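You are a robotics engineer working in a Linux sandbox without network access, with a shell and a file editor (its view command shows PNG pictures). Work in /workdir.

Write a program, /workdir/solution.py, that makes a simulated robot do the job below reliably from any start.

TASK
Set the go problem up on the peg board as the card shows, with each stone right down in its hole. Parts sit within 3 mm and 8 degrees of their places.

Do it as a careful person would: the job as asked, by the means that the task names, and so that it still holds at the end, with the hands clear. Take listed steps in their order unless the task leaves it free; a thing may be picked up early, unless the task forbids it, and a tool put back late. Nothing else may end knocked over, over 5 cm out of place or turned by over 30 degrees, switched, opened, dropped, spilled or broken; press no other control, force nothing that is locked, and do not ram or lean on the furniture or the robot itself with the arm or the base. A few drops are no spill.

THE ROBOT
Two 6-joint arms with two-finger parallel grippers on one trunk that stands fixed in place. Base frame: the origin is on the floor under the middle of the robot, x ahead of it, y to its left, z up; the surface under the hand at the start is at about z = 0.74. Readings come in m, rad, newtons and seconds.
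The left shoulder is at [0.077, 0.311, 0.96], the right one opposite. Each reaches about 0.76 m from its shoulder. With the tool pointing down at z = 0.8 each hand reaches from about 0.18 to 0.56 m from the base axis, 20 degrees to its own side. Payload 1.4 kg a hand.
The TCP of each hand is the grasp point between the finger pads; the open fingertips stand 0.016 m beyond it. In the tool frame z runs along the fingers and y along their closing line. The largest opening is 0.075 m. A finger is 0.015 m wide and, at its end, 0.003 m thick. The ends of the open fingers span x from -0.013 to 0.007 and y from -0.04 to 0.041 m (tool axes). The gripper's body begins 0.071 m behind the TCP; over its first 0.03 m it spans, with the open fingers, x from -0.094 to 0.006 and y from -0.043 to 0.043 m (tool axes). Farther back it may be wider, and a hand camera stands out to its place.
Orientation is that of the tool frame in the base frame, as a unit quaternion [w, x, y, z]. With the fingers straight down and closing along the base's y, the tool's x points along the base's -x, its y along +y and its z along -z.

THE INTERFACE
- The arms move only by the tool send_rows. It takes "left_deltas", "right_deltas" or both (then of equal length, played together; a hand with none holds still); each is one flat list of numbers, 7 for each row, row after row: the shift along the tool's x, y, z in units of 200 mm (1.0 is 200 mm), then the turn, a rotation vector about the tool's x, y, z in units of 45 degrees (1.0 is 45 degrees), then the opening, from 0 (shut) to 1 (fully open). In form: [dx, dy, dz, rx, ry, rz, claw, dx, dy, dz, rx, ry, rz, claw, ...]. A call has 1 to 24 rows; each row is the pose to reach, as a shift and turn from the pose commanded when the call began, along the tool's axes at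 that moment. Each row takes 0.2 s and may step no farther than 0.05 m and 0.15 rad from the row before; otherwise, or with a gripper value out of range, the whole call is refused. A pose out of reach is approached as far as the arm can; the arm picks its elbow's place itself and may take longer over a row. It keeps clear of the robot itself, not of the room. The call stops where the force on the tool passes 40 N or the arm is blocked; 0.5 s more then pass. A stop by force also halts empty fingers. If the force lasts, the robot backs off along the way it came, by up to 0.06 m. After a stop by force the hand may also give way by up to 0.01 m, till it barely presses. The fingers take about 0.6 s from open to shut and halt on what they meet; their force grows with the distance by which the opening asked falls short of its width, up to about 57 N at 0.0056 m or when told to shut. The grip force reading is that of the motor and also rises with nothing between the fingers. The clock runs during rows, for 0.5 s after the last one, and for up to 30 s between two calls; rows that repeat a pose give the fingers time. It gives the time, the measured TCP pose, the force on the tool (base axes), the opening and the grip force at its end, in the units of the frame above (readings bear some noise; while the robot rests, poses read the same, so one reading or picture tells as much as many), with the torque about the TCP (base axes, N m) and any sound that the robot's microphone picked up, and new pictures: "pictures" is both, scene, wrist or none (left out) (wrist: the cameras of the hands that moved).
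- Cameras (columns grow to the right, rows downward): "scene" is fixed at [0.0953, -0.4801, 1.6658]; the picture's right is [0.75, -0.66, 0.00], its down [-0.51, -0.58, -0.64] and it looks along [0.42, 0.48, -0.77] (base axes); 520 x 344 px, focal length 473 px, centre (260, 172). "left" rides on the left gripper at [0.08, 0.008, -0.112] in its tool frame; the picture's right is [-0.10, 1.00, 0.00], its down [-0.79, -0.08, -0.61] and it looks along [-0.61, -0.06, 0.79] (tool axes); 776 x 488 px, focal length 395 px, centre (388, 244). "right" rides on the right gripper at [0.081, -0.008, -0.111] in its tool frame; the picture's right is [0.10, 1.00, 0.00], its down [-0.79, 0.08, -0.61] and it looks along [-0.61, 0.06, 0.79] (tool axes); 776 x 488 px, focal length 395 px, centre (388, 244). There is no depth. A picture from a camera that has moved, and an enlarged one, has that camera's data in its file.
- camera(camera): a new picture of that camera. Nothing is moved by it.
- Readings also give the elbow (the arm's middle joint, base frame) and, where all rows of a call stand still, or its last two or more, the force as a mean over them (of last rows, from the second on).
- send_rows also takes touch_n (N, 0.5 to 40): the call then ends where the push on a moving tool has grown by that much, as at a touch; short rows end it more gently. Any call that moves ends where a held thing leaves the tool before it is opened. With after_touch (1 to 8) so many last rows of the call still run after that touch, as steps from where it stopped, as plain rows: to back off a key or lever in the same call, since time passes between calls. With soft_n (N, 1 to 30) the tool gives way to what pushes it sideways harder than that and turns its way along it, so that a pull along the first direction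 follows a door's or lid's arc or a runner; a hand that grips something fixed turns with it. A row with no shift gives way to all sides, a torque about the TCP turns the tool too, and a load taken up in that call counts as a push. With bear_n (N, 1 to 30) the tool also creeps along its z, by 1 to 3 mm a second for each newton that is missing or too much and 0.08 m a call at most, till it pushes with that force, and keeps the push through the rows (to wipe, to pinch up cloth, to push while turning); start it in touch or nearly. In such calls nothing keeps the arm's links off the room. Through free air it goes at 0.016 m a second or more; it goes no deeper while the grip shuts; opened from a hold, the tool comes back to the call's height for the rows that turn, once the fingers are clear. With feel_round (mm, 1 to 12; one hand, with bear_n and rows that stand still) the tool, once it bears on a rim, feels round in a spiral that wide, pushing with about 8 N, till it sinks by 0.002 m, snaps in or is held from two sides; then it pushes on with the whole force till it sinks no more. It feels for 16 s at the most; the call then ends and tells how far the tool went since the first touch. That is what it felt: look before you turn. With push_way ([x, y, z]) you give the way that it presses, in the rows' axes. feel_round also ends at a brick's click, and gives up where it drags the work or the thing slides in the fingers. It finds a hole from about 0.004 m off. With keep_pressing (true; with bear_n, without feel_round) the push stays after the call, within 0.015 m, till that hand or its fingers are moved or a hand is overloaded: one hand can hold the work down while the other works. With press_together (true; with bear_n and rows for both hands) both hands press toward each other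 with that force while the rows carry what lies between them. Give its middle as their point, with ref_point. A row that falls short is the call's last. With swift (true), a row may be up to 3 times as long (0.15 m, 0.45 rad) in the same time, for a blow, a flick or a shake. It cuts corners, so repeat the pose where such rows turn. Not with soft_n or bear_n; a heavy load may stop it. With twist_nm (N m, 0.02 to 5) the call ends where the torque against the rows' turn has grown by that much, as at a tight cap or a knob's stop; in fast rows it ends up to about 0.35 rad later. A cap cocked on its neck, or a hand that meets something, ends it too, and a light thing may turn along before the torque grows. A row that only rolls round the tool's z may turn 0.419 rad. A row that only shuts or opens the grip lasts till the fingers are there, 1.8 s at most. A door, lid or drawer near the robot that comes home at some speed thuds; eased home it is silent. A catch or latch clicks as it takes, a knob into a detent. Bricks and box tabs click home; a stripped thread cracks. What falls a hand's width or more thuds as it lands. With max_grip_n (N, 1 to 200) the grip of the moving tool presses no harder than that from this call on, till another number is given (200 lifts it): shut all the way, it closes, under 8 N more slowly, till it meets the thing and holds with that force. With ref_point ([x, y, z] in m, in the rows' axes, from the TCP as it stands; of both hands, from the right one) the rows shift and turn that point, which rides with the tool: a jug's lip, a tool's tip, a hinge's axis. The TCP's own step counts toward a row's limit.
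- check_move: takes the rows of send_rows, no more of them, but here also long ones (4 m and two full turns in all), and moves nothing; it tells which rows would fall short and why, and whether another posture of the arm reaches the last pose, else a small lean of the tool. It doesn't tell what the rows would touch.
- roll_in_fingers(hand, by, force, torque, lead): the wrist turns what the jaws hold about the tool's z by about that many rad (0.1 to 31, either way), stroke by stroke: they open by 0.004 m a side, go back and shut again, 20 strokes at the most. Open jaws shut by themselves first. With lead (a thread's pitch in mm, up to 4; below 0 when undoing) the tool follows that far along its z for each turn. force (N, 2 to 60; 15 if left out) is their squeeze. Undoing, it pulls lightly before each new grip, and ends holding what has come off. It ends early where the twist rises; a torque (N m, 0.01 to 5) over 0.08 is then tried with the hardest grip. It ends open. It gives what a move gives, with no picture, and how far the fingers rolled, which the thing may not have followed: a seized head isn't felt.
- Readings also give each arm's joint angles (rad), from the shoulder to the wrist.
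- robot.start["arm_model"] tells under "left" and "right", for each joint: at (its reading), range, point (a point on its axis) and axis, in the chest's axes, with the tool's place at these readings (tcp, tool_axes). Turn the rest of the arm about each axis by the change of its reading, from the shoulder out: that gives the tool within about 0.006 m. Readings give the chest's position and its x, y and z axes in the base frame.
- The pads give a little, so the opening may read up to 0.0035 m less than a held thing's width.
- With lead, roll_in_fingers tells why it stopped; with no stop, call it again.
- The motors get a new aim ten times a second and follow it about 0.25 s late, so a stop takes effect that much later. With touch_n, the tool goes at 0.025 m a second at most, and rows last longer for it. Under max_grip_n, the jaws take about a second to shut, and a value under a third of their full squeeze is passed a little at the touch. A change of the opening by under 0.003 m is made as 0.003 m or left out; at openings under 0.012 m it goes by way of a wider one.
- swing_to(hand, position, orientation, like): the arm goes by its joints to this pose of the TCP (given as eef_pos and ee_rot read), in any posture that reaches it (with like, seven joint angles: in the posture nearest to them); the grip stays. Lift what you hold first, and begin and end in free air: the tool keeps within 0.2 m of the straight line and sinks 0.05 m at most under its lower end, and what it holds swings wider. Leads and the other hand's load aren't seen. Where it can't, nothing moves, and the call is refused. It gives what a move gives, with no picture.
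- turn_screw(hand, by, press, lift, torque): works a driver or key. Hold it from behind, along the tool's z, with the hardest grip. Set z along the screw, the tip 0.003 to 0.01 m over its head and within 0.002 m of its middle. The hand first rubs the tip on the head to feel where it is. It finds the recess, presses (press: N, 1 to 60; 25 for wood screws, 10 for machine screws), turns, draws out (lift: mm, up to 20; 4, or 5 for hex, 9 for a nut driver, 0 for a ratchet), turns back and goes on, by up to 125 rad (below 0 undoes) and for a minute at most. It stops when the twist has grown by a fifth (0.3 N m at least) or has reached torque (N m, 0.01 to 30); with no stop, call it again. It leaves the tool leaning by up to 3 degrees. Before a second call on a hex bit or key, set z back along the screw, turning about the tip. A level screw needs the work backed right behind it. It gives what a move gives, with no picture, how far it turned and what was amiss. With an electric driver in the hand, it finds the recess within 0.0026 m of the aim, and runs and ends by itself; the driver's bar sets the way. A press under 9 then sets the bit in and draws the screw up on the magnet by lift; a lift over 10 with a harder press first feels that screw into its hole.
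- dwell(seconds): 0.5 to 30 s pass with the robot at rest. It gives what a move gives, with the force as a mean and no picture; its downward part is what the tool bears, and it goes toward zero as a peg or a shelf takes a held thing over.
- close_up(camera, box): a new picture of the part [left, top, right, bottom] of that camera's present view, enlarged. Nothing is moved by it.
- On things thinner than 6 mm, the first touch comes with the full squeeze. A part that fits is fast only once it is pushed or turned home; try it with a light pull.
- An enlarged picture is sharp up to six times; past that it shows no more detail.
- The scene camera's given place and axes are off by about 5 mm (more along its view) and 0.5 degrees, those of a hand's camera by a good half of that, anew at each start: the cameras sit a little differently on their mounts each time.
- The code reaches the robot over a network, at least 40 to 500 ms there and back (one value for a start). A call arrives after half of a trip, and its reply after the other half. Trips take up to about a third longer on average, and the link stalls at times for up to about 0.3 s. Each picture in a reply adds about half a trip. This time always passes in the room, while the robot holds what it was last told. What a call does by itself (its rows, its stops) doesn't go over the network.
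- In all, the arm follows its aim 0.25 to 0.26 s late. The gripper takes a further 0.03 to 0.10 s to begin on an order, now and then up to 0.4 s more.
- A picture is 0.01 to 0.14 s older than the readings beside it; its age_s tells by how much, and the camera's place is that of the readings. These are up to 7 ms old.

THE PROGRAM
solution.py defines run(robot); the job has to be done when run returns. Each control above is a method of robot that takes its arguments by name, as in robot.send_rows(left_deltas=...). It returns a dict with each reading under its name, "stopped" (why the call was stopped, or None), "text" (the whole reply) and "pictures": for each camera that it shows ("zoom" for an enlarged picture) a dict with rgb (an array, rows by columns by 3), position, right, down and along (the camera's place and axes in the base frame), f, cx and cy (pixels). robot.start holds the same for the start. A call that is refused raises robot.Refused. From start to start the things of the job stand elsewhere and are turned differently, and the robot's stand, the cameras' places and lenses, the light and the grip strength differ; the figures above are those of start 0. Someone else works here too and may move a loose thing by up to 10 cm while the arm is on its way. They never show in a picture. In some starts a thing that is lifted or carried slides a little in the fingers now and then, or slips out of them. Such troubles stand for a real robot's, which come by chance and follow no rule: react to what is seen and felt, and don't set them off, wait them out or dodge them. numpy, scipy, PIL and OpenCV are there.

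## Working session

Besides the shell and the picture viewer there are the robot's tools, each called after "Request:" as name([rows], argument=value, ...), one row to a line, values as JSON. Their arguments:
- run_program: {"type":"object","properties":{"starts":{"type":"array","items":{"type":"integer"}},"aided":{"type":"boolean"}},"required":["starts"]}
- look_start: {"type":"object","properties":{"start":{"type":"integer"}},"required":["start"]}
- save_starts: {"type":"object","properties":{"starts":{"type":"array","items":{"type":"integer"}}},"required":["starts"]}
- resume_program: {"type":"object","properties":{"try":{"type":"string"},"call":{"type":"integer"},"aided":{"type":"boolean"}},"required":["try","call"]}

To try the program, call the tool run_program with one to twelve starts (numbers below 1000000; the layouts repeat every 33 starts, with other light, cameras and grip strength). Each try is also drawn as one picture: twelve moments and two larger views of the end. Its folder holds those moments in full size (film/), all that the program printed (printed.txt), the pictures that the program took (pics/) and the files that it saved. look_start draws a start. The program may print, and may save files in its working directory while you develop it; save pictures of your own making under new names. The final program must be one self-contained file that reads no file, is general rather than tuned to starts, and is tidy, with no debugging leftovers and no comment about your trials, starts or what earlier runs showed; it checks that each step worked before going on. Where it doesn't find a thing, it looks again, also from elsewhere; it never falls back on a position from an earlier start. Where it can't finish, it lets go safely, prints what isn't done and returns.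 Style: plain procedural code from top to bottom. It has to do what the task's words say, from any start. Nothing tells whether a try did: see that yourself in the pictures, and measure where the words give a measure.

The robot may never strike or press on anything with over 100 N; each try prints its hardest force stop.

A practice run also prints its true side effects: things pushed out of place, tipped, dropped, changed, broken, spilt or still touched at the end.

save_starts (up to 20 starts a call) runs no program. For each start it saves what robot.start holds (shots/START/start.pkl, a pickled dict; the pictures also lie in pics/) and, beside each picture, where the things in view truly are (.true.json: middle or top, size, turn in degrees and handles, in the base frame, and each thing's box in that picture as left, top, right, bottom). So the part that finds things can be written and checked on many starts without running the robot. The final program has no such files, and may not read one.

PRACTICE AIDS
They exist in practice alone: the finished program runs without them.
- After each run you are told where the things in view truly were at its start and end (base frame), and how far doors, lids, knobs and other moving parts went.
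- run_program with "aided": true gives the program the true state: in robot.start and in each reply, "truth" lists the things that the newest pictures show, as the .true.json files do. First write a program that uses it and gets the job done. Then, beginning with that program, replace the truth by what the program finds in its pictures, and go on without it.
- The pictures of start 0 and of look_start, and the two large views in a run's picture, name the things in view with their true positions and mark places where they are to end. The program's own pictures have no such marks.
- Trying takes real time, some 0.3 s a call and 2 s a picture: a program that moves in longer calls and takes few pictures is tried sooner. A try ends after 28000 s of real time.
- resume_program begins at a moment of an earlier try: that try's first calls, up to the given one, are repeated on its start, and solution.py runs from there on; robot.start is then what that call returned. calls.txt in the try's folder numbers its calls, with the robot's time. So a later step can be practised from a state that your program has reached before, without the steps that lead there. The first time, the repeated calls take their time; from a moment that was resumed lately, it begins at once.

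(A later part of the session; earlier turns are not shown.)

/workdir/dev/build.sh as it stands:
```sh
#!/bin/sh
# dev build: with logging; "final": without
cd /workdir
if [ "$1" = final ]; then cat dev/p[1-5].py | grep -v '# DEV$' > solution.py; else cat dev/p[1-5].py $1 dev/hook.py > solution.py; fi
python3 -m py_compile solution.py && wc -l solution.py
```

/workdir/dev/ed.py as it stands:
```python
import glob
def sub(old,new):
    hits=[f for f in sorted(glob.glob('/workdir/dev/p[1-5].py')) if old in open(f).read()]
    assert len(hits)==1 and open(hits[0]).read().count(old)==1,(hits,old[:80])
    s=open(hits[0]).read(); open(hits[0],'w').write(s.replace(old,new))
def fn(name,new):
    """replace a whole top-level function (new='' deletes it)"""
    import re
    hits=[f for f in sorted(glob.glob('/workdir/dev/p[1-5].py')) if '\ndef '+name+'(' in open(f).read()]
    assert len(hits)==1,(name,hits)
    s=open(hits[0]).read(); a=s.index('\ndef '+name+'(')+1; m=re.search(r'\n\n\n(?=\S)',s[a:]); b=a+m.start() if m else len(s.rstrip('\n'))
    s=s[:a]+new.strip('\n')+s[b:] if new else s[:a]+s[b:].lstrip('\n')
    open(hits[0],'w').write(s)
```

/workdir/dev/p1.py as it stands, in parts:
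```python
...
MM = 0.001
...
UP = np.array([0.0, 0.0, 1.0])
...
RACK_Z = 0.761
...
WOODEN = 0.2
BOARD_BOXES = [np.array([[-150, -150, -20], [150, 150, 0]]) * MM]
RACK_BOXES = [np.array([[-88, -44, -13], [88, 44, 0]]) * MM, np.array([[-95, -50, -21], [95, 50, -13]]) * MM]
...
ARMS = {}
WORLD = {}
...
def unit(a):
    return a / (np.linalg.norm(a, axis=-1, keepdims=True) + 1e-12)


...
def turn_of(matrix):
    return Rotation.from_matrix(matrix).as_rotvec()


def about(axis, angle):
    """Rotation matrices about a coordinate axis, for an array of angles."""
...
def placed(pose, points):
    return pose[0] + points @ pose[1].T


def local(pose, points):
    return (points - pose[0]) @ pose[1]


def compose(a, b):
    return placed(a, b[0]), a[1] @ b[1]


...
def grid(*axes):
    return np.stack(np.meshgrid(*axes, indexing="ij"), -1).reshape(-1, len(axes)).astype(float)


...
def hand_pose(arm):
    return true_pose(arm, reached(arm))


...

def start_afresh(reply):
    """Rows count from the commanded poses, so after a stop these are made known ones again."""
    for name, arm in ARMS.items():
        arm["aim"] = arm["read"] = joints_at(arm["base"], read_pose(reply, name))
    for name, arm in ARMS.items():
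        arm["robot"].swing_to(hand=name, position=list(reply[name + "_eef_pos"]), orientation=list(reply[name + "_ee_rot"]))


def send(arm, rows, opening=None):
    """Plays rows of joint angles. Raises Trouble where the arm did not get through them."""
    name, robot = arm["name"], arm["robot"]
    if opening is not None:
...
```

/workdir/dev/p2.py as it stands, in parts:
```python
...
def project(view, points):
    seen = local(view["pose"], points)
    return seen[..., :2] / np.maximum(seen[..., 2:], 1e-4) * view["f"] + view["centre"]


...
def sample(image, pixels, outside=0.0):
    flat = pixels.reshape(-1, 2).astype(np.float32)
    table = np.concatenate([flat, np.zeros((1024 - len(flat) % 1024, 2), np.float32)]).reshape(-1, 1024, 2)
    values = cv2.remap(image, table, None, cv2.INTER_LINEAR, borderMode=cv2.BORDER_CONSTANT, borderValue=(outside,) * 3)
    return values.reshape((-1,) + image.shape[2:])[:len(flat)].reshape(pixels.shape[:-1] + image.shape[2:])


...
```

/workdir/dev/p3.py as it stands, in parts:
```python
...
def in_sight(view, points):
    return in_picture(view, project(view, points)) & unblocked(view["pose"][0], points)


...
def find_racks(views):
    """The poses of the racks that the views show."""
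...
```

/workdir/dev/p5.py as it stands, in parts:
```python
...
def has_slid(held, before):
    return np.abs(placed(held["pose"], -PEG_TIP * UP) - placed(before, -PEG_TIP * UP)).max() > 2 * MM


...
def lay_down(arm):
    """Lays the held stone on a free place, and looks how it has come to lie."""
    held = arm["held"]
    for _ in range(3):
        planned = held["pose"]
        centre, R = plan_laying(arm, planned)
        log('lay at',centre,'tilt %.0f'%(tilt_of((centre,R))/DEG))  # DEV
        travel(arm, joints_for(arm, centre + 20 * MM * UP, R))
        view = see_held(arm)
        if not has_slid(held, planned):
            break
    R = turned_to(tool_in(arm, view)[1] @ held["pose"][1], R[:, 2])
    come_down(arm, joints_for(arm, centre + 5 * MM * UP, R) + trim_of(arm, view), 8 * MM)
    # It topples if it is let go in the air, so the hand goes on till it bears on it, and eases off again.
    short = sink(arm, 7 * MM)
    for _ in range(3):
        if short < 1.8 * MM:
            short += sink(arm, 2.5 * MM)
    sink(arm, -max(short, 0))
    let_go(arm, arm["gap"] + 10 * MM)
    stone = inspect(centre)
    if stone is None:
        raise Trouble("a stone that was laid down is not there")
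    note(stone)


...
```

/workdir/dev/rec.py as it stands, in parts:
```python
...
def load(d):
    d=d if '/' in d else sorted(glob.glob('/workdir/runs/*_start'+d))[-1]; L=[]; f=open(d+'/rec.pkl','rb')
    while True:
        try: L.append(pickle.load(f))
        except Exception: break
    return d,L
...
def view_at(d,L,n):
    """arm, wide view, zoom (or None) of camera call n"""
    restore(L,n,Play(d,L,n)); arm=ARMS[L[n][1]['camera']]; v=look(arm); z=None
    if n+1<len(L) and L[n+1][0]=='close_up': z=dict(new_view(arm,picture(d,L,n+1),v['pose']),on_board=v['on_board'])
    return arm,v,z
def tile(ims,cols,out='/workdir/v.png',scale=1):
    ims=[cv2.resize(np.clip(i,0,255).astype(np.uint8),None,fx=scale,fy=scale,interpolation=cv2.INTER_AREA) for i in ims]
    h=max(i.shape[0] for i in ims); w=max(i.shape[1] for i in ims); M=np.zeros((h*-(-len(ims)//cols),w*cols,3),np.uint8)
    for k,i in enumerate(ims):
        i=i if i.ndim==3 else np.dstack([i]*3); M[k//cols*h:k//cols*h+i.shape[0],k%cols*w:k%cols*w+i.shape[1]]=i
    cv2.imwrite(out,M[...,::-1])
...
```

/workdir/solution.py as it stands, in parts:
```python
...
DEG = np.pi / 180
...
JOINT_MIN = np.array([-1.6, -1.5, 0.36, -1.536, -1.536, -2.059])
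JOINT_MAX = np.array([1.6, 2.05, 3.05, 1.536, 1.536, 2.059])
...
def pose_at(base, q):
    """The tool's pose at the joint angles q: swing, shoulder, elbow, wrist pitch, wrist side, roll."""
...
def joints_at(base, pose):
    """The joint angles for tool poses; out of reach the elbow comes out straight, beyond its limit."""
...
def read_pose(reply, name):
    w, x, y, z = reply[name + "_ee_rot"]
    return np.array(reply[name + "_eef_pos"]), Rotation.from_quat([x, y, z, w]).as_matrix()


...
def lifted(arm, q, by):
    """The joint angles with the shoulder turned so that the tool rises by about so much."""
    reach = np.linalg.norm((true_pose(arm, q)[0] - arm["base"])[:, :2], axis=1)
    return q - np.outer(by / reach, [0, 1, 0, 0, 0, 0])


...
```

```bash
cd /workdir; grep -n '#8[89][0-9]\|#9[0-2][0-9]' runs/018_start180/out.txt | cut -c1-260 | head -40; sed -n 900,915p runs/018_start180/calls.txt | cut -c1-300; python3 - <<'E'
exec(open('/workdir/dev/rec.py').read())
d,L=load('180')
for n in range(903,912):
    k,kw,rep,st=L[n]
    print(n,k,st[1] if st else None)
    print('   ',rep['text'][:900] if isinstance(rep,dict) else rep)
E
```

```text
213:[2117 #881] inspect [ 0.36 -0.12  0.75] -> white [ 0.36  -0.12   0.749] tilt 58 match 0.47 pics/950_zoom.png
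214:[2117 #881] stones bR bR bR wR wR wR wR bB2 bR w123 w1 bB4 w58 racks 2
215:[2117 #881] PLAN white [ 0.36 -0.12  0.75] tilt 58 -> B6 right cost 1.61 lean [-47.5   0. ] gap 26
216:[2124 #884] refind white match 0.54 size 90 off [-0.669 -1.206  1.522] dz 1.5 axis 0.2 B pics/953_zoom.png
217:[2131 #887] refind white match 0.49 size 86 off [ 0.137  0.532 -0.806] dz 0.3 axis 1.0 B pics/956_zoom.png
218:[2131 #887] grip miss [-0.208 -0.143  0.612] z -0.6 lag [ 0.217 -0.245 -0.334]
219:[2134 #888] shut gap 16.5 expect [-0.214 -0.176 11.612] [-47.53    0.206]
220:[2139 #891] held white match 0.57 size 46 at [ 0.571 -0.161  9.633] lean [-44.062   0.418] gap 16.2  pics/960_zoom.png
221:[2139 #891] lay at [ 0.36 -0.12  0.75] tilt 59
222:[2150 #895] held white match 0.42 size 64 at [-1.393  0.049 12.755] lean [-52.424  60.411] gap 16.2 full pics/964_zoom.png
223:[2150 #895] lay at [ 0.32 -0.12  0.75] tilt 59
224:[2162 #900] held white match 0.28 size 81 at [ 0.526 -0.135 10.218] lean [158.499   3.489] gap 16.2 full pics/970_zoom.png
225:[2162 #900] lay at [ 0.36 -0.12  0.75] tilt 123
226:[2172 #904] held white match 0.49 size 60 at [-1.969  0.05  13.71 ] lean [-46.507  56.883] gap 16.2 full pics/974_zoom.png
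227:[2181 #906] SHORT None ['right hand out of reach, approached as far as the arm can: row 2 (row 2: joint 4, 6 at its end (1 is at the shoulder); short by 0.003 m and 0.017 rad)'] [ -0.32   -6.69    0.44  -12.232   0.84  -17.445]
228:[2182 #908] REFUSED swing_to it found no way there; nothing moved
229:[2182 #908] TROUBLE a move of the right arm was refused: it found no way there; nothing moved
230:[2182 #908] lay at [ 0.32 -0.12  0.75] tilt 59
231:[2192 #913] held white match 0.41 size 60 at [-1.651  0.01  13.261] lean [-51.27   56.024] gap 16.2 full pics/983_zoom.png
232:[2200 #915] sink 7.0 short 2.1 F [-2.  -0.5  8.1]
233:[2201 #916] sink -2.1 short -1.8 F [0.  0.  3.9]
234:[2213 #922] SHORT None [] [-0.37   2.479  3.613 -6.86  -0.091  1.536]
235:[2216 #924] TROUBLE in recover the right arm stopped: it could not go on
236:[2216 #924] stones bR bR bR wR wR wR wR bB2 bR w123 w1 bB4 racks 2
237:[2225 #928] board off [-1.211 -1.544  0.797 -0.983 -1.259  0.691]
900 2163.2 s close_up
901 2166.9 s send_rows
902 2171.9 s send_rows
903 2172.5 s camera
904 2173.4 s close_up
905 2179.5 s send_rows
906 2180.9 s send_rows
907 2182.1 s swing_to
908 2185.5 s send_rows
909 2190.5 s send_rows
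910 2192.3 s send_rows
911 2192.8 s camera
912 2193.6 s close_up
913 2197.8 s send_rows
914 2199.8 s send_rows
915 2201.4 s send_rows
903 camera ['run', 'run', 'set_problem_up', 'put_away', 'lay_down', 'see_held', 'look']
    taken
904 close_up ['run', 'run', 'set_problem_up', 'put_away', 'lay_down', 'see_held', 'close_up']
    4.88 times; it has an f, cx and cy of its own
905 send_rows ['run', 'run', 'set_problem_up', 'put_away', 'lay_down', 'come_down', 'send']
    time_s: 2179.5
left_eef_pos: [0.2717, 0.43, 1.0088]
left_ee_rot: [0.044, -0.27, 0.962, 0.012]
left_force: [0.5, 0.1, -0.8]
left_wrist_torque: [-0.01, -0.01, 0.02]
left_opening: 0.0135
left_grasp_force: 0.1
left_joint angles: [-0.55, 0.0, 0.0, 1.7, 1.353, 1.571, -0.002]
left_elbow: [0.0769, 0.31, 1.2238]
right_eef_pos: [0.418, -0.1391, 0.7843]
right_ee_rot: [-0.05, 0.803, -0.448, -0.39]
right_force: [1.1, -4.0, 14.9]
right_wrist_torque: [0.08, -0.3, -0.04]
right_opening: 0.0162
right_grasp_force: 37.9
right_joint angles: [0.265, 1.133, 0.0, 1.007, 1.58, 0.969, -2.042]
right_elbow: [0.31, -0.2319, 1.0721]
right joints allow a turn about the tool's z of: [0.0, 0.0]
chest position: [-0.0, 0.0, 0.9599]
chest axes: [[1.0, 0.0, 0.0001], [0.0, 1.0, 0.0], [-0.0001, 0.0, 1.0]]
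906 send_rows ['run', 'run', 'set_problem_up', 'put_away', 'lay_down', 'come_down', 'send']
    time_s: 2180.9
left_eef_pos: [0.2717, 0.43, 1.0088]
left_ee_rot: [0.044, -0.27, 0.962, 0.012]
left_force: [-0.2, 0.0, -0.5]
left_wrist_torque: [-0.03, 0.03, 0.0]
left_opening: 0.0135
left_grasp_force: 0.0
left_joint angles: [-0.55, 0.0, 0.0, 1.7, 1.353, 1.571, -0.002]
left_elbow: [0.0769, 0.31, 1.2238]
right_eef_pos: [0.4152, -0.1368, 0.7837]
right_ee_rot: [-0.051, 0.799, -0.449, -0.397]
right_force: [4.6, -4.9, 19.6]
right_wrist_torque: [0.16, -0.35, -0.05]
right_opening: 0.0162
right_grasp_force: 37.8
right_joint angles: [0.265, 1.136, 0.0, 1.011, 1.583, 0.955, -2.044]
right_elbow: [0.31, -0.232, 1.0711]
right hand out of reach, approached as far as the arm can: row 2 (row 2: joint 4, 6 at its end (1 is at the shoulder); short by 0.003 m and 0.017 rad)
right joints allow a turn about the tool's z of: [0.0, 0.0]
chest position: [-0.0, 0.0, 0.9599]
chest axes: [[1.0, 0.0, 0.0001], [0.0, 
907 swing_to ['run', 'set_problem_up', 'put_away', 'lay_down', 'come_down', 'send', 'start_afresh']
    time_s: 2182.1
left_eef_pos: [0.2717, 0.43, 1.0088]
left_ee_rot: [0.044, -0.27, 0.962, 0.012]
left_force: [0.3, -0.7, -0.4]
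left_wrist_torque: [-0.04, 0.01, 0.01]
left_opening: 0.0135
left_grasp_force: 0.1
left_joint angles: [-0.55, 0.0, 0.0, 1.7, 1.353, 1.571, -0.002]
left_elbow: [0.0769, 0.31, 1.2238]
right_eef_pos: [0.4151, -0.1365, 0.7836]
right_ee_rot: [-0.052, 0.799, -0.449, -0.398]
right_force: [4.9, -4.5, 19.5]
right_wrist_torque: [0.14, -0.4, -0.07]
right_opening: 0.0162
right_grasp_force: 38.0
right_joint angles: [0.265, 1.136, 0.0, 1.011, 1.581, 0.953, -2.044]
right_elbow: [0.31, -0.232, 1.0711]
chest position: [-0.0, 0.0, 0.9599]
chest axes: [[1.0, 0.0, 0.0001], [0.0, 1.0, 0.0], [-0.0001, 0.0, 1.0]]
908 swing_to None
    ('it found no way there; nothing moved',)
909 send_rows ['run', 'set_problem_up', 'recover', 'lay_down', 'travel', 'move', 'send']
    time_s: 2185.5
left_eef_pos: [0.2717, 0.43, 1.0088]
left_ee_rot: [0.044, -0.27, 0.962, 0.012]
left_force: [0.4, 0.4, 0.1]
left_wrist_torque: [-0.01, -0.01, 0.0]
left_opening: 0.0135
left_grasp_force: 0.1
left_joint angles: [-0.55, 0.0, 0.0, 1.7, 1.353, 1.571, -0.002]
left_elbow: [0.0769, 0.31, 1.2238]
right_eef_pos: [0.4496, -0.1245, 0.8009]
right_ee_rot: [-0.106, 0.836, -0.425, -0.332]
right_force: [0.1, -0.2, -1.2]
right_wrist_torque: [0.01, 0.05, -0.01]
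right_opening: 0.0162
right_grasp_force: 37.6
right_joint angles: [0.278, 1.065, 0.0, 1.004, 1.473, 0.967, -2.051]
right_elbow: [0.301, -0.231, 1.0881]
right joints allow a turn about the tool's z of: [0.349, 0.0]
chest position: [0.0001, 0.0, 0.9599]
chest axes: [[1.0, 0.0, 0.0], [0.0, 1.0, 0.0], [0.0, 0.0, 1.0]]
910 send_rows ['run', 'run', 'set_problem_up', 'recover', 'lay_down', 'travel', 'send']
    time_s: 2190.5
left_eef_pos: [0.2717, 0.43, 1.0088]
left_ee_rot: [0.044, -0.27, 0.962, 0.012]
left_force: [0.6, -1.0, 0.2]
left_wrist_torque: [0.01, -0.01, -0.01]
left_opening: 0.0135
left_grasp_force: 0.0
left_joint angles: [-0.55, 0.0, 0.0, 1.7, 1.353, 1.571, -0.002]
left_elbow: [0.0769, 0.31, 1.2238]
right_eef_pos: [0.3248, -0.1528, 0.7841]
right_ee_rot: [-0.097, -0.512, 0.846, -0.111]
right_force: [0.5, 0.4, 0.8]
right_wrist_torque: [0.02, 0.06, -0.02]
right_opening: 0.0162
right_grasp_force: 37.9
right_joint angles: [0.67, 0.712, 0.0, 1.768, 0.883, 1.766, -0.398]
right_elbow: [0.211, -0.18, 1.16]
right joints allow a turn about the tool's z of: [2.618, -1.571]
chest position: [0.0001, 0.0, 0.9599]
chest axes: [[1.0, 0.0, 0.0], [0.0, 1.0, 0.0], [0.0, 0.0, 1.0]]
911 send_rows ['run', 'run', 'set_problem_up', 'recover', 'lay_down', 'travel', 'send']
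    time_s: 2192.3
left_eef_pos: [0.2717, 0.43, 1.0088]
left_ee_rot: [0.044, -0.27, 0.962, 0.012]
left_force: [-0.1, -1.2, -0.1]
left_wrist_torque: [-0.02, -0.01, 0.0]
left_opening: 0.0135
left_grasp_force: 0.1
left_joint angles: [-0.55, 0.0, 0.0, 1.7, 1.353, 1.571, -0.002]
left_elbow: [0.0769, 0.31, 1.2238]
right_eef_pos: [0.319, -0.1477, 0.7719]
right_ee_rot: [-0.102, -0.532, 0.835, -0.098]
right_force: [0.3, -0.4, -0.2]
right_wrist_torque: [-0.03, 0.0, -0.04]
right_opening: 0.0162
right_grasp_force: 37.9
right_joint angles: [0.686, 0.737, 0.0, 1.782, 0.852, 1.74, -0.429]
right_elbow: [0.2129, -0.1749, 1.1561]
right joints allow a turn about the tool's z of: [2.618, -1.571]
chest position: [0.0001, 0.0, 0.9599]
chest axes: [[1.0, 0.0, 0.0], [0.0, 1.0, 0.0], [0.0, 0.0, 1.0]]
```

```bash
cd /workdir; cat dev/p[1-5].py > solution.py; cat >> solution.py <<'E'

def log(*a): print(*a)
def run(robot):
    np.set_printoptions(precision=3,suppress=True,linewidth=200)
    s=robot.start
    base=np.array([0.057,-0.311,0.96])
    import pickle
    st=pickle.load(open('/workdir/runs/018_start180/rec.pkl','rb'))[2]
    model=st['arm_model']['right']; base=np.array(st["chest position"]) + [*model["point"][0][:2], model["point"][1][2]]
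    arm={'base':base,'base_error':np.zeros(3),'joint_error':np.zeros(6)}
    read=joints_at(base,read_pose(s,'right')); print('read',read)
    for lift,margin in ((0,0),(0.02,0),(0.02,0.05),(0.05,0.05),(0.05,0.1)):
        q=np.clip(lifted(arm,read[None],lift)[0],JOINT_MIN+margin,JOINT_MAX-margin)
        p,R=pose_at(base,q); x,y,z,w=Rotation.from_matrix(R).as_quat()
        try:
            r=robot.swing_to(hand='right',position=list(p),orientation=[w,x,y,z])
            print(lift,margin,'ok',(joints_at(base,read_pose(r,'right'))-q)/DEG,r['right_force'],r['time_s']); break
        except robot.Refused as e: print(lift,margin,'refused',e)
E
```

```text
(no output)
```

Request:
resume_program(try="018_start180", call=906)

```text
start 180: the program ran to its end; ended at 2182 s after 1 calls; force stops 0; side effects: go board is still touched; go white4 is still touched; picture: runs/019_start180/film.png
truly, at the start (base frame, m): go board middle [0.539, -0.01, 0.75], turned -88.0 degrees; black go stone middle [0.457, 0.275, 0.752], turned -72.0 degrees; black go stone middle [0.437, 0.204, 0.752], turned 13.0 degrees; black go stone middle [0.535, 0.248, 0.762], turned 90.0 degrees; black go stone middle [0.534, 0.204, 0.762], turned 90.0 degrees; black go stone middle [0.579, 0.248, 0.762], turned 90.0 degrees; black go stone middle [0.578, 0.204, 0.762], turned 90.0 degrees; white go stone middle [0.445, -0.237, 0.762], turned 91.0 degrees; white go stone middle [0.446, -0.281, 0.762], turned 91.0 degrees; white go stone middle [0.509, -0.202, 0.752], turned 133.0 degrees; white go stone middle [0.502, -0.317, 0.752], turned -157.0 degrees; white go stone middle [0.561, -0.2, 0.752], turned 141.0 degrees; white go stone middle [0.534, -0.28,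 0.762], turned 91.0 degrees; white go stone middle [0.577, -0.235, 0.762], turned 91.0 degrees; white stone rack middle [0.512, -0.258, 0.75], turned -89.0 degrees; black stone rack middle [0.557, 0.226, 0.75], turned -90.0 degrees
truly, at the end (base frame, m): go board middle [0.539, -0.01, 0.75], turned -88.0 degrees; black go stone middle [0.445, 0.077, 0.761], turned -39.0 degrees; black go stone middle [0.505, 0.079, 0.761], turned -74.0 degrees; black go stone middle [0.535, 0.248, 0.762], turned 90.0 degrees; black go stone middle [0.534, 0.204, 0.762], turned 90.0 degrees; black go stone middle [0.579, 0.248, 0.762], turned 90.0 degrees; black go stone middle [0.578, 0.204, 0.762], turned 90.0 degrees; white go stone middle [0.446, -0.237, 0.762], turned 91.0 degrees; white go stone middle [0.446, -0.281, 0.762], turned 91.0 degrees; white go stone middle [0.336, 0.096, 0.752], turned -70.0 degrees; white go stone middle [0.405, -0.129, 0.771], turned 36.0 degrees; white go stone middle [0.561, -0.2, 0.752], turned 141.0 degrees; white stone rack middle [0.512, -0.258, 0.75], turned -89.0 degrees; black stone rack middle [0.557, 0.226, 0.75], turned -90.0 degrees; go problem card middle [0.812, -0.02, 0.873], turned -90.0 degrees
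read [0.267 1.136 1.009 1.584 0.616 2.043]
0 0 ok [-0.143 -0.602  0.57   2.163  0.258 -0.48 ] [3.1, -1.8, 5.4] 2182.1
```

```bash
cd /workdir; grep -n "2.0, 3.0\], 4.0\|< 0.82\|on_board or np" dev/p?.py; cat > /tmp/e2.py <<'E'
exec(open('/workdir/dev/ed.py').read())
fn('start_afresh','''
def start_afresh(reply):
    """Rows count from the commanded poses, so after a stop these are made known ones again."""
    for name, arm in ARMS.items():
        arm["aim"] = arm["read"] = joints_at(arm["base"], read_pose(reply, name))
    for name, arm in ARMS.items():
        q = np.clip(arm["read"], JOINT_MIN, JOINT_MAX)
        p, R = pose_at(arm["base"], q)
        arm["robot"].swing_to(hand=name, position=p.tolist(), orientation=np.roll(Rotation.from_matrix(R).as_quat(), 1).tolist())
        arm["aim"] = q
''')
sub('''        if not has_slid(held, planned):
            break
    R = turned_to''','''        if not has_slid(held, planned):
            break
    else:
        held["pose"] = planned
    R = turned_to''')
E
python3 /tmp/e2.py; sh dev/build.sh; grep -n '#5[0-9][0-9]\]' runs/018_start180/out.txt | cut -c1-220 | tail -22
```

```text
dev/p3.py:143:            sharp = normals[k - 1] @ normals[k] < 0.82
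dev/p4.py:222:    if on_board or np.linalg.norm((pose[0] - place)[:2]) > 7 * MM or failures_at(pose[0]):
dev/p4.py:408:    steps = np.select([np.abs(leans) < 93 * DEG, np.abs(leans) < 159 * DEG], [2.0, 3.0], 4.0) + 0.4 * (np.abs(leans) > 126 * DEG)
1812 solution.py
107:[1237 #510] inspect [0.32 0.12 0.75] -> white [0.327 0.116 0.75 ] tilt 123 match 0.24 pics/569_zoom.png
108:[1237 #510] TROUBLE a stone that was laid down is not there
109:[1237 #510] stones bR bR bR bR wR wR wR w0 w1 wR b89 bB2 racks 2
110:[1254 #515] board off [-1.123 -1.991  0.488 -0.926 -1.746  0.371]
111:[1401 #577] look_round 30
112:[1401 #577] survey 0 racks [array([ 0.418, -0.097,  0.761]), array([ 0.525, -0.233,  0.761]), array([0.543, 0.262, 0.761])] known 12 open [array([0.328, 0.112])]
113:[1430 #587] inspect [0.328 0.112 0.753] -> white [0.329 0.114 0.749] tilt 123 match 0.42 pics/649_zoom.png
114:[1430 #587] stones bR bR bR wR wR wR w0 w1 wR b89 bB2 bR w123 racks 3
115:[1430 #587] PLAN white [ 0.576 -0.164  0.756] tilt 0 -> B6 right cost 1.66 lean [22.5  0. ] gap 26
116:[1453 #593] refind white match 0.23 size 110 off [ 0.496 -0.507  0.618] dz 0.6 axis 0.2 B pics/655_zoom.png
117:[1459 #596] refind white match 0.19 size 113 off [-0.615  0.109 -2.404] dz 0.6 axis 1.3 B pics/658_zoom.png
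118:[1459 #596] TROUBLE a white stone is not where it was
119:[1465 #598] stones bR bR bR wR wR wR w1 wR b89 bB2 bR w123 racks 3
```

```bash
cd /workdir; sed -n 1,135p runs/018_start180/out.txt | grep -v 'hover\|sink\|grip miss\|refind\|shut gap' | cut -c1-250 | head -70; python3 - <<'E'
exec(open('/workdir/dev/rec.py').read())
d='/workdir/runs/018_start180/pics/'
tile([cv2.imread(d+f)[...,::-1] for f in ('569_zoom.png','655_zoom.png','658_zoom.png',os.path.basename(glob.glob(d+'654_*.png')[0]))],2,scale=0.7)
E
```

```text
[47 #20] left misfit 1.5 9 joint [-0.    -0.236  0.665  4.483 -0.374 -1.529] tips True [ 0.52  -0.009  0.76 ]
[97 #39] right misfit 2.7 8 joint [ 3.587  0.012 -0.135 -4.717 -0.618 -1.544] tips True [0.541 0.024 0.76 ]
[103 #42] stones  racks 0
[113 #46] board off [-1.313 -1.98   0.388 -1.127 -1.748  0.255]
[277 #111] look_round 27
[277 #111] survey 0 racks [array([ 0.529, -0.226,  0.761]), array([0.543, 0.263, 0.761])] known 7 open [array([0.438, 0.304]), array([ 0.576, -0.164]), array([ 0.518, -0.286]), array([ 0.522, -0.17 ]), array([ 0.46 , -0.212]), array([0.428, 0.232])]
[304 #121] inspect [0.438 0.304 0.753] -> black [0.438 0.304 0.755] tilt 1 match 0.51 pics/155_zoom.png
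[334 #133] inspect [ 0.576 -0.164  0.753] -> white [ 0.576 -0.164  0.755] tilt 0 match 0.51 pics/168_zoom.png
[362 #144] inspect [ 0.518 -0.286  0.753] -> white [ 0.523 -0.287  0.752] tilt 1 match 0.53 pics/181_zoom.png
[388 #155] inspect [ 0.522 -0.17   0.753] -> white [ 0.524 -0.17   0.755] tilt 3 match 0.45 pics/193_zoom.png
[411 #166] inspect [ 0.46  -0.212  0.769] -> white [ 0.463 -0.21   0.765] tilt 1 match 0.53 pics/205_zoom.png
[443 #179] inspect [0.428 0.232 0.753] -> black [0.423 0.231 0.746] tilt 180 match 0.47 pics/219_zoom.png
[443 #179] stones bR bR bR bR wR wR wR b1 w0 w1 w3 wR b180 racks 2
[443 #179] PLAN black [0.423 0.231 0.748] tilt 180 -> B2 left cost 3.26 lean [-157.5    0. ] gap 26
[468 #190] held black match 0.55 size 88 at [-0.278  0.047 11.234] lean [-158.218    0.043] gap 16.8  pics/231_zoom.png
[468 #190] lay at [0.32 0.12 0.75] tilt 123
[478 #194] held black match 0.59 size 88 at [-0.29   0.036 11.175] lean [-158.339    0.089] gap 16.8  pics/236_zoom.png
[511 #210] inspect [0.32 0.12 0.75] -> black [0.316 0.119 0.747] tilt 122 match 0.49 pics/253_zoom.png
[511 #210] stones bR bR bR bR wR wR wR b1 w0 w1 w3 wR b122 racks 2
[511 #210] PLAN black [0.316 0.119 0.75 ] tilt 122 -> B2 right cost 1.71 lean [-92.5   0. ] gap 26
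[545 #223] held black match 0.60 size 77 at [ 0.968 -0.083  9.57 ] lean [-93.492   0.018] gap 16.5  pics/267_zoom.png
[545 #223] lay at [ 0.32 -0.12  0.75] tilt 59
[555 #224] SHORT stopped in row 14 (right hand): the held thing left the tool; the commanded pose is now the measured one [] [-0.904 -5.116 -1.68   3.389  0.052 -2.841]
[557 #226] TROUBLE the right arm stopped: stopped in row 14 (right hand): the held thing left the tool; the commanded pose is now the measured one
[561 #228] stones bR bR bR bR wR wR wR b1 w0 w1 w3 wR racks 2
[571 #233] board off [-1.26  -1.72   0.554 -1.181 -1.622  0.332]
[750 #300] look_round 28
[750 #300] survey 0 racks [array([ 0.533, -0.225,  0.761]), array([0.543, 0.262, 0.761])] known 12 open [array([ 0.356, -0.25 ])]
[781 #312] inspect [ 0.356 -0.25   0.753] -> black [ 0.351 -0.25   0.745] tilt 89 match 0.50 pics/362_zoom.png
[781 #312] stones bR bR bR bR wR wR wR b1 w0 w1 w3 wR b89 racks 2
[781 #312] PLAN black [0.438 0.304 0.756] tilt 1 -> B2 left cost 0.30 lean [17.5  0. ] gap 26
[811 #324] held black match 0.56 size 75 at [ 0.896  0.091 13.863] lean [17.319  1.323] gap 16.2  pics/375_zoom.png
[817 #327] held black match 0.55 size 75 at [ 0.875  0.005 13.908] lean [17.295  1.125] gap 16.2  pics/378_zoom.png
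[821 #330] held black match 0.56 size 77 at [ 0.801  0.025 14.026] lean [17.717  1.176] gap 16.2  pics/381_zoom.png
[831 #336] seat off [-0.159  0.481  0.   ] 0.5
[831 #336] stones bR bR bR bR wR wR wR w0 w1 w3 wR b89 bB2 racks 2
[831 #336] PLAN white [ 0.524 -0.17   0.756] tilt 3 -> B6 right cost 1.61 lean [7.5 0. ] gap 26
[861 #348] held white match 0.60 size 57 at [ 0.196 -0.056 13.854] lean [5.642 1.574] gap 16.5  pics/400_zoom.png
[868 #351] held white match 0.51 size 56 at [ 0.196 -0.038 13.819] lean [5.597 1.751] gap 16.5  pics/403_zoom.png
[872 #354] held white match 0.57 size 56 at [ 0.12  -0.05  13.954] lean [5.606 1.225] gap 16.5  pics/406_zoom.png
[877 #357] held white match 0.57 size 57 at [ 0.121 -0.052 13.953] lean [5.712 1.34 ] gap 16.5  pics/410_zoom.png
[881 #360] held white match 0.58 size 56 at [ 0.113 -0.052 13.962] lean [5.661 1.229] gap 16.5  pics/413_zoom.png
[891 #366] seat off [0.173 0.308 0.   ] 0.4
[891 #366] stones bR bR bR bR wR wR wR w0 w1 wR b89 bB2 wG1 racks 2
[891 #366] PLAN white [ 0.429 -0.049  0.765] tilt 0 -> B6 left cost 0.57 lean [22.5  0. ] gap 26
[919 #378] held white match 0.48 size 88 at [ 3.115  0.183 14.495] lean [23.195  0.354] gap 16.5  pics/431_zoom.png
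[925 #381] held white match 0.46 size 88 at [ 3.091 -0.076 14.54 ] lean [22.892  0.083] gap 16.5  pics/435_zoom.png
[930 #384] held white match 0.45 size 88 at [ 3.071 -0.069 14.556] lean [22.801  0.13 ] gap 16.5  pics/438_zoom.png
[933 #385] SHORT stopped in row 6 (left hand): the held thing left the tool; the commanded pose is now the measured one [] [-0.643 -1.634 -0.946  2.567 -1.539 -1.496]
[936 #387] TROUBLE the left arm stopped: stopped in row 6 (left hand): the held thing left the tool; the commanded pose is now the measured one
[939 #389] stones bR bR bR bR wR wR wR w0 w1 wR b89 bB2 racks 2
[954 #395] board off [-1.332 -1.704  0.246 -1.19  -1.527  0.137]
[1136 #466] look_round 30
[1136 #466] survey 0 racks [array([ 0.533, -0.227,  0.761]), array([0.543, 0.262, 0.761])] known 12 open [array([0.536, 0.084])]
[1167 #477] inspect [0.536 0.084 0.768] -> white [0.535 0.083 0.768] tilt 171 match 0.46 pics/535_zoom.png
[1167 #477] stones bR bR bR bR wR wR wR w0 w1 wR b89 bB2 w171 racks 2
[1167 #477] PLAN white [0.535 0.083 0.769] tilt 171 -> B6 left cost 3.39 lean [-157.5    0. ] gap 26
[1196 #491] held white match 0.53 size 88 at [ 0.663  0.043 12.951] lean [-156.919    0.021] gap 16.5  pics/549_zoom.png
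[1196 #491] lay at [0.32 0.12 0.75] tilt 123
[1203 #494] held white match 0.28 size 89 at [ 0.798  0.095 12.744] lean [-156.822    0.125] gap 16.5 full pics/552_zoom.png
[1237 #510] inspect [0.32 0.12 0.75] -> white [0.327 0.116 0.75 ] tilt 123 match 0.24 pics/569_zoom.png
[1237 #510] TROUBLE a stone that was laid down is not there
[1237 #510] stones bR bR bR bR wR wR wR w0 w1 wR b89 bB2 racks 2
[1254 #515] board off [-1.123 -1.991  0.488 -0.926 -1.746  0.371]
[1401 #577] look_round 30
[1401 #577] survey 0 racks [array([ 0.418, -0.097,  0.761]), array([ 0.525, -0.233,  0.761]), array([0.543, 0.262, 0.761])] known 12 open [array([0.328, 0.112])]
[1430 #587] inspect [0.328 0.112 0.753] -> white [0.329 0.114 0.749] tilt 123 match 0.42 pics/649_zoom.png
[1430 #587] stones bR bR bR wR wR wR w0 w1 wR b89 bB2 bR w123 racks 3
[1430 #587] PLAN white [ 0.576 -0.164  0.756] tilt 0 -> B6 right cost 1.66 lean [22.5  0. ] gap 26
[1459 #596] TROUBLE a white stone is not where it was
```

View /workdir/v.png

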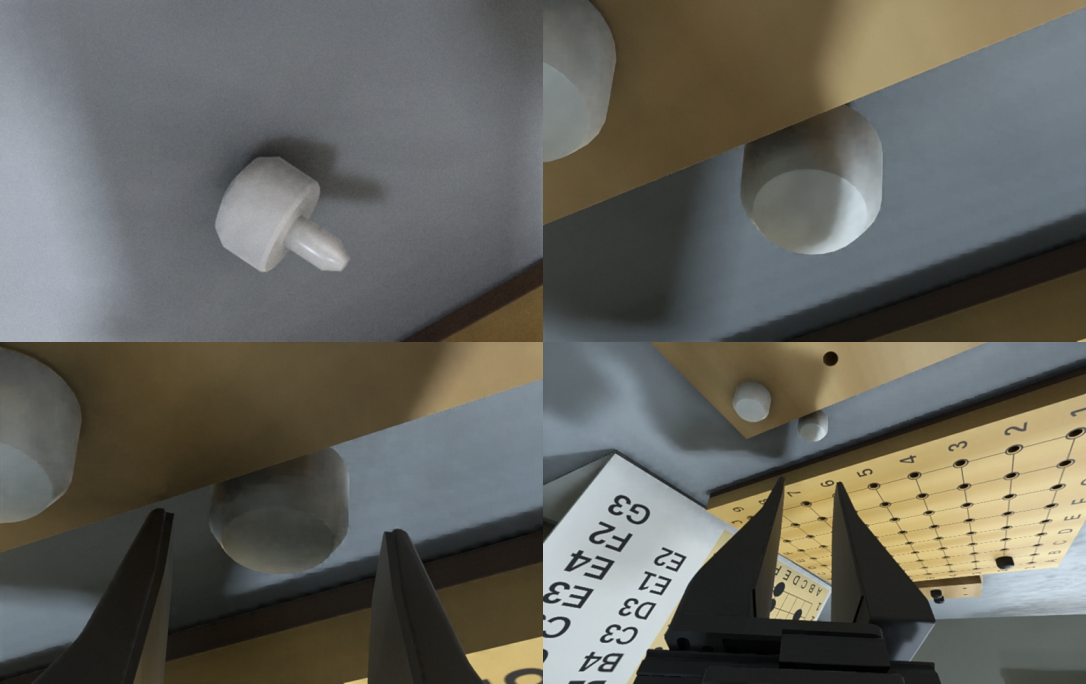

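```bash
cd /workdir; grep -h '] survey' runs/018_*/out.txt runs/017_*/out.txt | sed 's/known.*//' | awk '{print}' | cut -c1-170 | head -70; python3 - <<'E'
exec(open('/workdir/dev/rec.py').read())
d,L=load('/workdir/runs/018_start180')
views=[]
for n in range(516,578):
    if L[n][0]=='camera':
        arm,v,z=view_at(d,L,n); m=compose(hand_pose(arm),arm['mount'])
        print(n,arm['name'],v['exact'],v['on_board'] is not None,(v['pose'][0]-m[0])/MM,turn_of(v['pose'][1]@m[1].T)/DEG, v['pose'][0]); views.append(v)
print([ (r[0],turn_of(r[1])/DEG) for r in find_racks(views)])
WORLD["racks"] = []
xs, ys = np.arange(0.18, 0.8, 2 * MM), np.arange(-0.6, 0.6, 2 * MM)
places = grid(xs, ys, [RACK_Z])
votes = np.zeros(len(places))
for view in views:
    steep = np.flatnonzero(unit(view["pose"][0] - places)[:, 2] > 0.5)
    seen = steep[in_sight(view, places[steep] - 3 * MM * UP)]
    votes[seen] += np.where(sample(view["wood"], project(view, places[seen])) > WOODEN, 1, -1)
tile([128+votes.reshape(len(xs),-1)[::-1,::-1]*20],1,scale=1.5)
E
```

```text
[263 #115] survey 0 racks [array([ 0.505, -0.219,  0.761]), array([0.51 , 0.262, 0.761])] 
[1152 #599] survey 0 racks [array([ 0.503, -0.223,  0.761]), array([0.509, 0.263, 0.761])] 
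[253 #121] survey 0 racks [array([0.519, 0.287, 0.761]), array([ 0.542, -0.186,  0.761])] 
[784 #421] survey 0 racks [array([0.52 , 0.288, 0.761]), array([ 0.542, -0.186,  0.761])] 
[955 #509] survey 0 racks [array([0.521, 0.289, 0.761]), array([ 0.542, -0.186,  0.761])] 
[1565 #903] survey 0 racks [array([0.52 , 0.288, 0.761]), array([ 0.543, -0.185,  0.761])] 
[231 #115] survey 0 racks [array([ 0.495, -0.378,  0.761]), array([0.58 , 0.108, 0.761])] 
[960 #581] survey 0 racks [array([ 0.497, -0.377,  0.761]), array([0.582, 0.109, 0.761])] 
[287 #124] survey 0 racks [array([0.498, 0.13 , 0.761]), array([ 0.516, -0.359,  0.761])] 
[1167 #611] survey 0 racks [array([0.5  , 0.13 , 0.761]), array([ 0.515, -0.36 ,  0.761])] 
[313 #124] survey 0 racks [array([0.528, 0.243, 0.761]), array([ 0.529, -0.241,  0.761])] 
[1244 #560] survey 0 racks [array([0.527, 0.243, 0.761]), array([ 0.53 , -0.242,  0.761])] 
[244 #112] survey 0 racks [array([0.57 , 0.249, 0.761]), array([ 0.573, -0.231,  0.761])] 
[1127 #552] survey 0 racks [array([0.571, 0.249, 0.761]), array([ 0.575, -0.23 ,  0.761])] 
[2136 #1121] survey 0 racks [array([0.57 , 0.249, 0.761]), array([ 0.575, -0.232,  0.761])] 
[203 #103] survey 0 racks [array([ 0.519, -0.218,  0.761]), array([0.543, 0.263, 0.761])] 
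[825 #453] survey 0 racks [array([ 0.518, -0.221,  0.761]), array([0.543, 0.261, 0.761])] 
[1880 #1112] survey 0 racks [array([ 0.519, -0.218,  0.761]), array([0.542, 0.262, 0.761])] 
[277 #111] survey 0 racks [array([ 0.529, -0.226,  0.761]), array([0.543, 0.263, 0.761])] 
[750 #300] survey 0 racks [array([ 0.533, -0.225,  0.761]), array([0.543, 0.262, 0.761])] 
[1136 #466] survey 0 racks [array([ 0.533, -0.227,  0.761]), array([0.543, 0.262, 0.761])] 
[1401 #577] survey 0 racks [array([ 0.418, -0.097,  0.761]), array([ 0.525, -0.233,  0.761]), array([0.543, 0.262, 0.761])] 
[1640 #666] survey 0 racks [array([ 0.533, -0.226,  0.761]), array([0.543, 0.262, 0.761])] 
[2351 #982] survey 0 racks [array([ 0.533, -0.226,  0.761]), array([0.544, 0.261, 0.761])] 
[3405 #1486] survey 0 racks [array([ 0.534, -0.225,  0.761]), array([0.543, 0.263, 0.761])] 
[3881 #1683] survey 0 racks [array([ 0.533, -0.226,  0.761]), array([0.543, 0.263, 0.761])] 
[234 #111] survey 0 racks [array([ 0.505, -0.311,  0.761]), array([0.534, 0.19 , 0.761])] 
[776 #406] survey 0 racks [array([ 0.503, -0.312,  0.761]), array([0.532, 0.189, 0.761])] 
[1331 #762] survey 0 racks [array([ 0.503, -0.31 ,  0.761]), array([0.533, 0.191, 0.761])] 
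[237 #115] survey 0 racks [array([ 0.558, -0.149,  0.761]), array([0.554, 0.329, 0.761])] 
[1019 #598] survey 0 racks [array([ 0.557, -0.148,  0.761]), array([0.553, 0.331, 0.761])] 
[242 #118] survey 0 racks [array([ 0.512, -0.275,  0.761]), array([0.511, 0.243, 0.761])] 
[1019 #618] survey 0 racks [array([ 0.51 , -0.276,  0.761]), array([0.51 , 0.241, 0.761])] 
[218 #107] survey 0 racks [array([ 0.504, -0.26 ,  0.761]), array([0.525, 0.233, 0.761])] 
[449 #227] survey 0 racks [array([ 0.505, -0.259,  0.761]), array([0.526, 0.233, 0.761])] 
[1083 #630] survey 0 racks [array([ 0.504, -0.26 ,  0.761]), array([0.526, 0.234, 0.761])] 
[259 #111] survey 0 racks [array([ 0.557, -0.151,  0.761]), array([0.553, 0.328, 0.761])] 
[1259 #658] survey 0 racks [array([ 0.529, -0.139,  0.761]), array([0.554, 0.329, 0.761])] 
[1525 #779] survey 0 racks [array([ 0.53 , -0.14 ,  0.761]), array([0.554, 0.332, 0.761])] 
[2023 #1035] survey 0 racks [array([ 0.53 , -0.142,  0.761]), array([0.555, 0.329, 0.761])] 
[240 #117] survey 0 racks [array([0.567, 0.194, 0.761]), array([ 0.583, -0.314,  0.761])] 
[981 #572] survey 0 racks [array([0.568, 0.194, 0.761]), array([ 0.583, -0.313,  0.761])] 
[231 #112] survey 0 racks [array([ 0.486, -0.363,  0.761]), array([0.571, 0.145, 0.761])] 
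[989 #581] survey 0 racks [array([ 0.484, -0.363,  0.761]), array([0.572, 0.148, 0.761])] 
[257 #112] survey 0 racks [array([0.511, 0.239, 0.761]), array([ 0.523, -0.27 ,  0.761])] 
[1236 #672] survey 0 racks [array([0.511, 0.24 , 0.761]), array([ 0.524, -0.27 ,  0.761])] 
[213 #101] survey 0 racks [array([ 0.514, -0.235,  0.761]), array([0.544, 0.253, 0.761])] 
[926 #524] survey 0 racks [array([ 0.515, -0.231,  0.761]), array([0.542, 0.253, 0.761])] 
[198 #97] survey 0 racks [array([0.579, 0.188, 0.761]), array([ 0.584, -0.306,  0.761])] 
[921 #547] survey 0 racks [array([0.58 , 0.19 , 0.761]), array([ 0.585, -0.306,  0.761])] 
[256 #122] survey 0 racks [array([0.512, 0.236, 0.761]), array([ 0.521, -0.256,  0.761])] 
[873 #523] survey 0 racks [array([0.511, 0.239, 0.761]), array([ 0.521, -0.256,  0.761])] 
517 right False False [0. 0. 0.] [0. 0. 0.] [ 0.222 -0.427  1.022]
519 right True True [-1.168  1.72   0.105] [ 0.871 -1.069 -0.261] [ 0.395 -0.373  0.988]
521 right True True [0.523 2.126 1.055] [ 0.126 -0.179  0.13 ] [ 0.433 -0.174  0.988]
523 right True True [-0.524  1.248 -1.868] [-0.215 -0.132 -0.236] [ 0.222 -0.096  1.005]
525 right False False [0. 0. 0.] [0. 0. 0.] [ 0.343 -0.488  1.007]
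527 right True True [0.011 1.121 2.509] [ 0.079 -0.201  0.268] [ 0.488 -0.193  0.925]
529 right True True [1.416 2.408 1.763] [ 0.425 -0.358  0.019] [ 0.416 -0.253  0.991]
531 right False False [0. 0. 0.] [0. 0. 0.] [ 0.369 -0.466  0.988]
533 right True True [-0.128  1.324  0.862] [ 0.182 -0.163  0.145] [ 0.475 -0.176  0.958]
535 right True True [ 0.059  1.683 -0.365] [-0.109 -0.12  -0.076] [ 0.291 -0.118  0.989]
537 right False False [0. 0. 0.] [0. 0. 0.] [ 0.248 -0.223  1.021]
539 right False False [0. 0. 0.] [0. 0. 0.] [ 0.463 -0.46   0.938]
541 right True True [-0.924  0.029 -1.826] [ 0.703 -0.554 -0.026] [ 0.23  -0.228  1.032]
543 right True True [0.284 0.755 1.083] [ 0.242 -0.073  0.277] [ 0.466 -0.16   0.959]
545 right True True [-0.668  3.455  3.812] [ 0.263 -0.5    0.048] [ 0.458 -0.269  0.991]
547 right False False [0. 0. 0.] [0. 0. 0.] [ 0.396 -0.431  0.989]
550 left True True [ 2.748  0.999 -1.13 ] [-0.486 -0.623  0.073] [0.26  0.239 1.029]
552 left False False [0. 0. 0.] [0. 0. 0.] [0.338 0.301 1.019]
554 left True True [-0.709  0.426  0.283] [-0.327  0.253 -0.195] [0.433 0.112 0.956]
556 left False False [0. 0. 0.] [0. 0. 0.] [0.487 0.289 0.955]
558 left False False [0. 0. 0.] [0. 0. 0.] [0.38  0.346 1.007]
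560 left True True [-0.143  2.731 -0.065] [-0.664 -0.092 -0.003] [0.499 0.136 1.034]
562 left False False [0. 0. 0.] [0. 0. 0.] [0.293 0.265 1.029]
564 left False False [0. 0. 0.] [0. 0. 0.] [0.454 0.189 0.955]
566 left True True [ 0.376  0.584 -0.387] [ 0.082 -0.184 -0.008] [0.308 0.002 1.019]
568 left True True [ 0.079  2.779 -0.062] [-0.778 -0.03   0.187] [0.515 0.18  1.034]
571 left True True [-1.822  0.351 -0.382] [ 0.052  0.097 -0.194] [0.412 0.052 0.955]
573 left True True [ 1.072  1.865 -1.906] [0.059 0.074 0.109] [0.387 0.034 1.027]
575 left False False [0. 0. 0.] [0. 0. 0.] [0.533 0.205 1.034]
577 left False False [0. 0. 0.] [0. 0. 0.] [0.487 0.259 0.955]
[(array([ 0.418, -0.097,  0.761]), array([ -0.   ,  -0.   , 132.709])), (array([ 0.525, -0.233,  0.761]), array([ 0.   , -0.   ,  5.366])), (array([0.543, 0.262, 0.761]), array([-0.   , -0.   ,  4.073]))]
```

View /workdir/v.png

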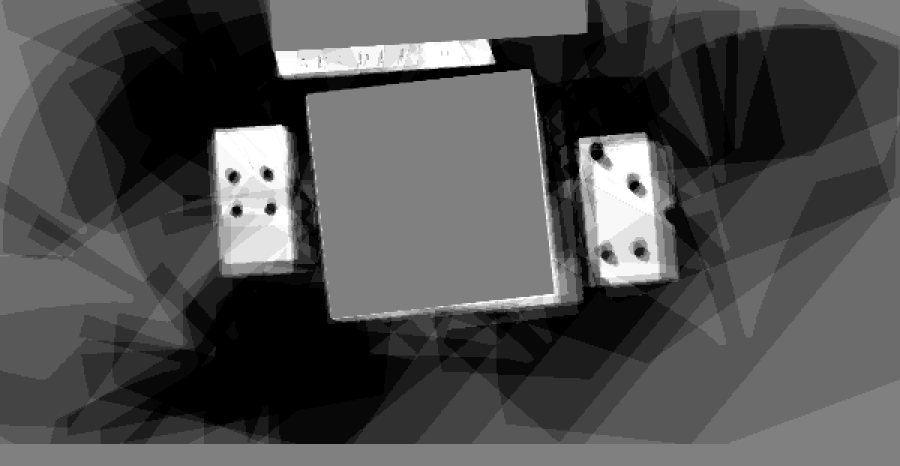

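```bash
cd /workdir; python3 - <<'E'
exec(open('/workdir/dev/rec.py').read())
d,L=load('/workdir/runs/018_start180')
ims=[]
rack=(np.array([0.533,-0.226,0.761]),about(2,5*DEG))
for n in range(516,548):
    if L[n][0]=='camera':
        arm,v,z=view_at(d,L,n); im=v['rgb'].copy()
        for pose,box in ((WORLD['board'],BOARD_BOXES[0]),(rack,RACK_BOXES[0])):
            c=placed(pose,np.array([[box[0,0],box[0,1],0],[box[1,0],box[0,1],0],[box[1,0],box[1,1],0],[box[0,0],box[1,1],0]]))
            P=np.concatenate([np.linspace(c[i],c[(i+1)%4],60) for i in range(4)]); P=P[local(v['pose'],P)[:,2]>.02]
            for p in project(v,P): 
                if abs(p).max()<3000: cv2.circle(im,(int(p[0]),int(p[1])),3,(255,0,0),-1)
        cv2.putText(im,'%d %s'%(n,v['exact']),(5,40),0,1.5,(255,255,0),3); ims.append(im)
        print(n,arm['read'],(arm['read']-arm['aim'])/DEG)
tile(ims,4,scale=0.45)
E
```

```text
517 [-0.368  0.148  1.966  1.171 -0.032  0.586] [ 0.038 -0.163  0.026  0.161 -0.275 -0.394]
519 [-0.05   0.51   1.485  1.082  0.153  0.782] [ 0.004  0.097 -0.147  0.203 -0.2   -0.394]
521 [0.31  0.787 0.993 1.1   0.06  0.166] [-0.01  -0.075  0.036 -0.015 -0.138 -0.204]
523 [ 0.812  0.413  1.612  1.13  -0.    -0.071] [ 0.031 -0.286  0.316 -0.116 -0.281 -0.547]
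525 [-0.33   0.417  1.608  1.171  0.067  1.076] [-0.041 -0.093  0.151  0.186 -0.257 -0.15 ]
527 [0.256 0.78  1.203 0.668 0.276 0.406] [-0.073 -0.155  0.261 -0.071 -0.107 -0.39 ]
529 [0.166 0.698 1.179 1.149 0.067 0.31 ] [-0.023 -0.156 -0.219  0.405 -0.264 -0.319]
531 [-0.324  0.527  1.455  1.092  0.156  0.793] [-0.057 -0.328  0.207 -0.059 -0.136 -0.419]
533 [0.311 0.845 0.973 0.955 0.196 0.388] [-0.053 -0.484  0.692 -0.184 -0.2   -0.335]
535 [0.646 0.457 1.561 0.997 0.02  0.094] [-0.107 -0.157 -0.172  0.211 -0.346 -0.4  ]
537 [ 0.494  0.251  1.848  1.199 -0.007  0.249] [-0.133  0.006  0.167  0.038 -0.12  -0.246]
539 [-0.334  0.828  1.077  0.893  0.248  0.506] [-0.033 -0.25   0.258  0.022 -0.188 -0.058]
541 [0.506 0.091 1.913 1.157 0.023 0.237] [-0.164  0.004  0.028  0.133 -0.163 -0.191]
543 [0.311 0.864 0.939 0.942 0.075 0.156] [ 0.1   -0.259  0.12   0.363 -0.378 -0.297]
545 [ 0.004  0.851  0.88   1.152 -0.016 -0.042] [-0.066  0.038 -0.199  0.466 -0.214 -0.317]
547 [-0.281  0.667  1.234  1.137  0.099  0.491] [-0.126 -0.367  0.304 -0.088 -0.448 -0.301]
```

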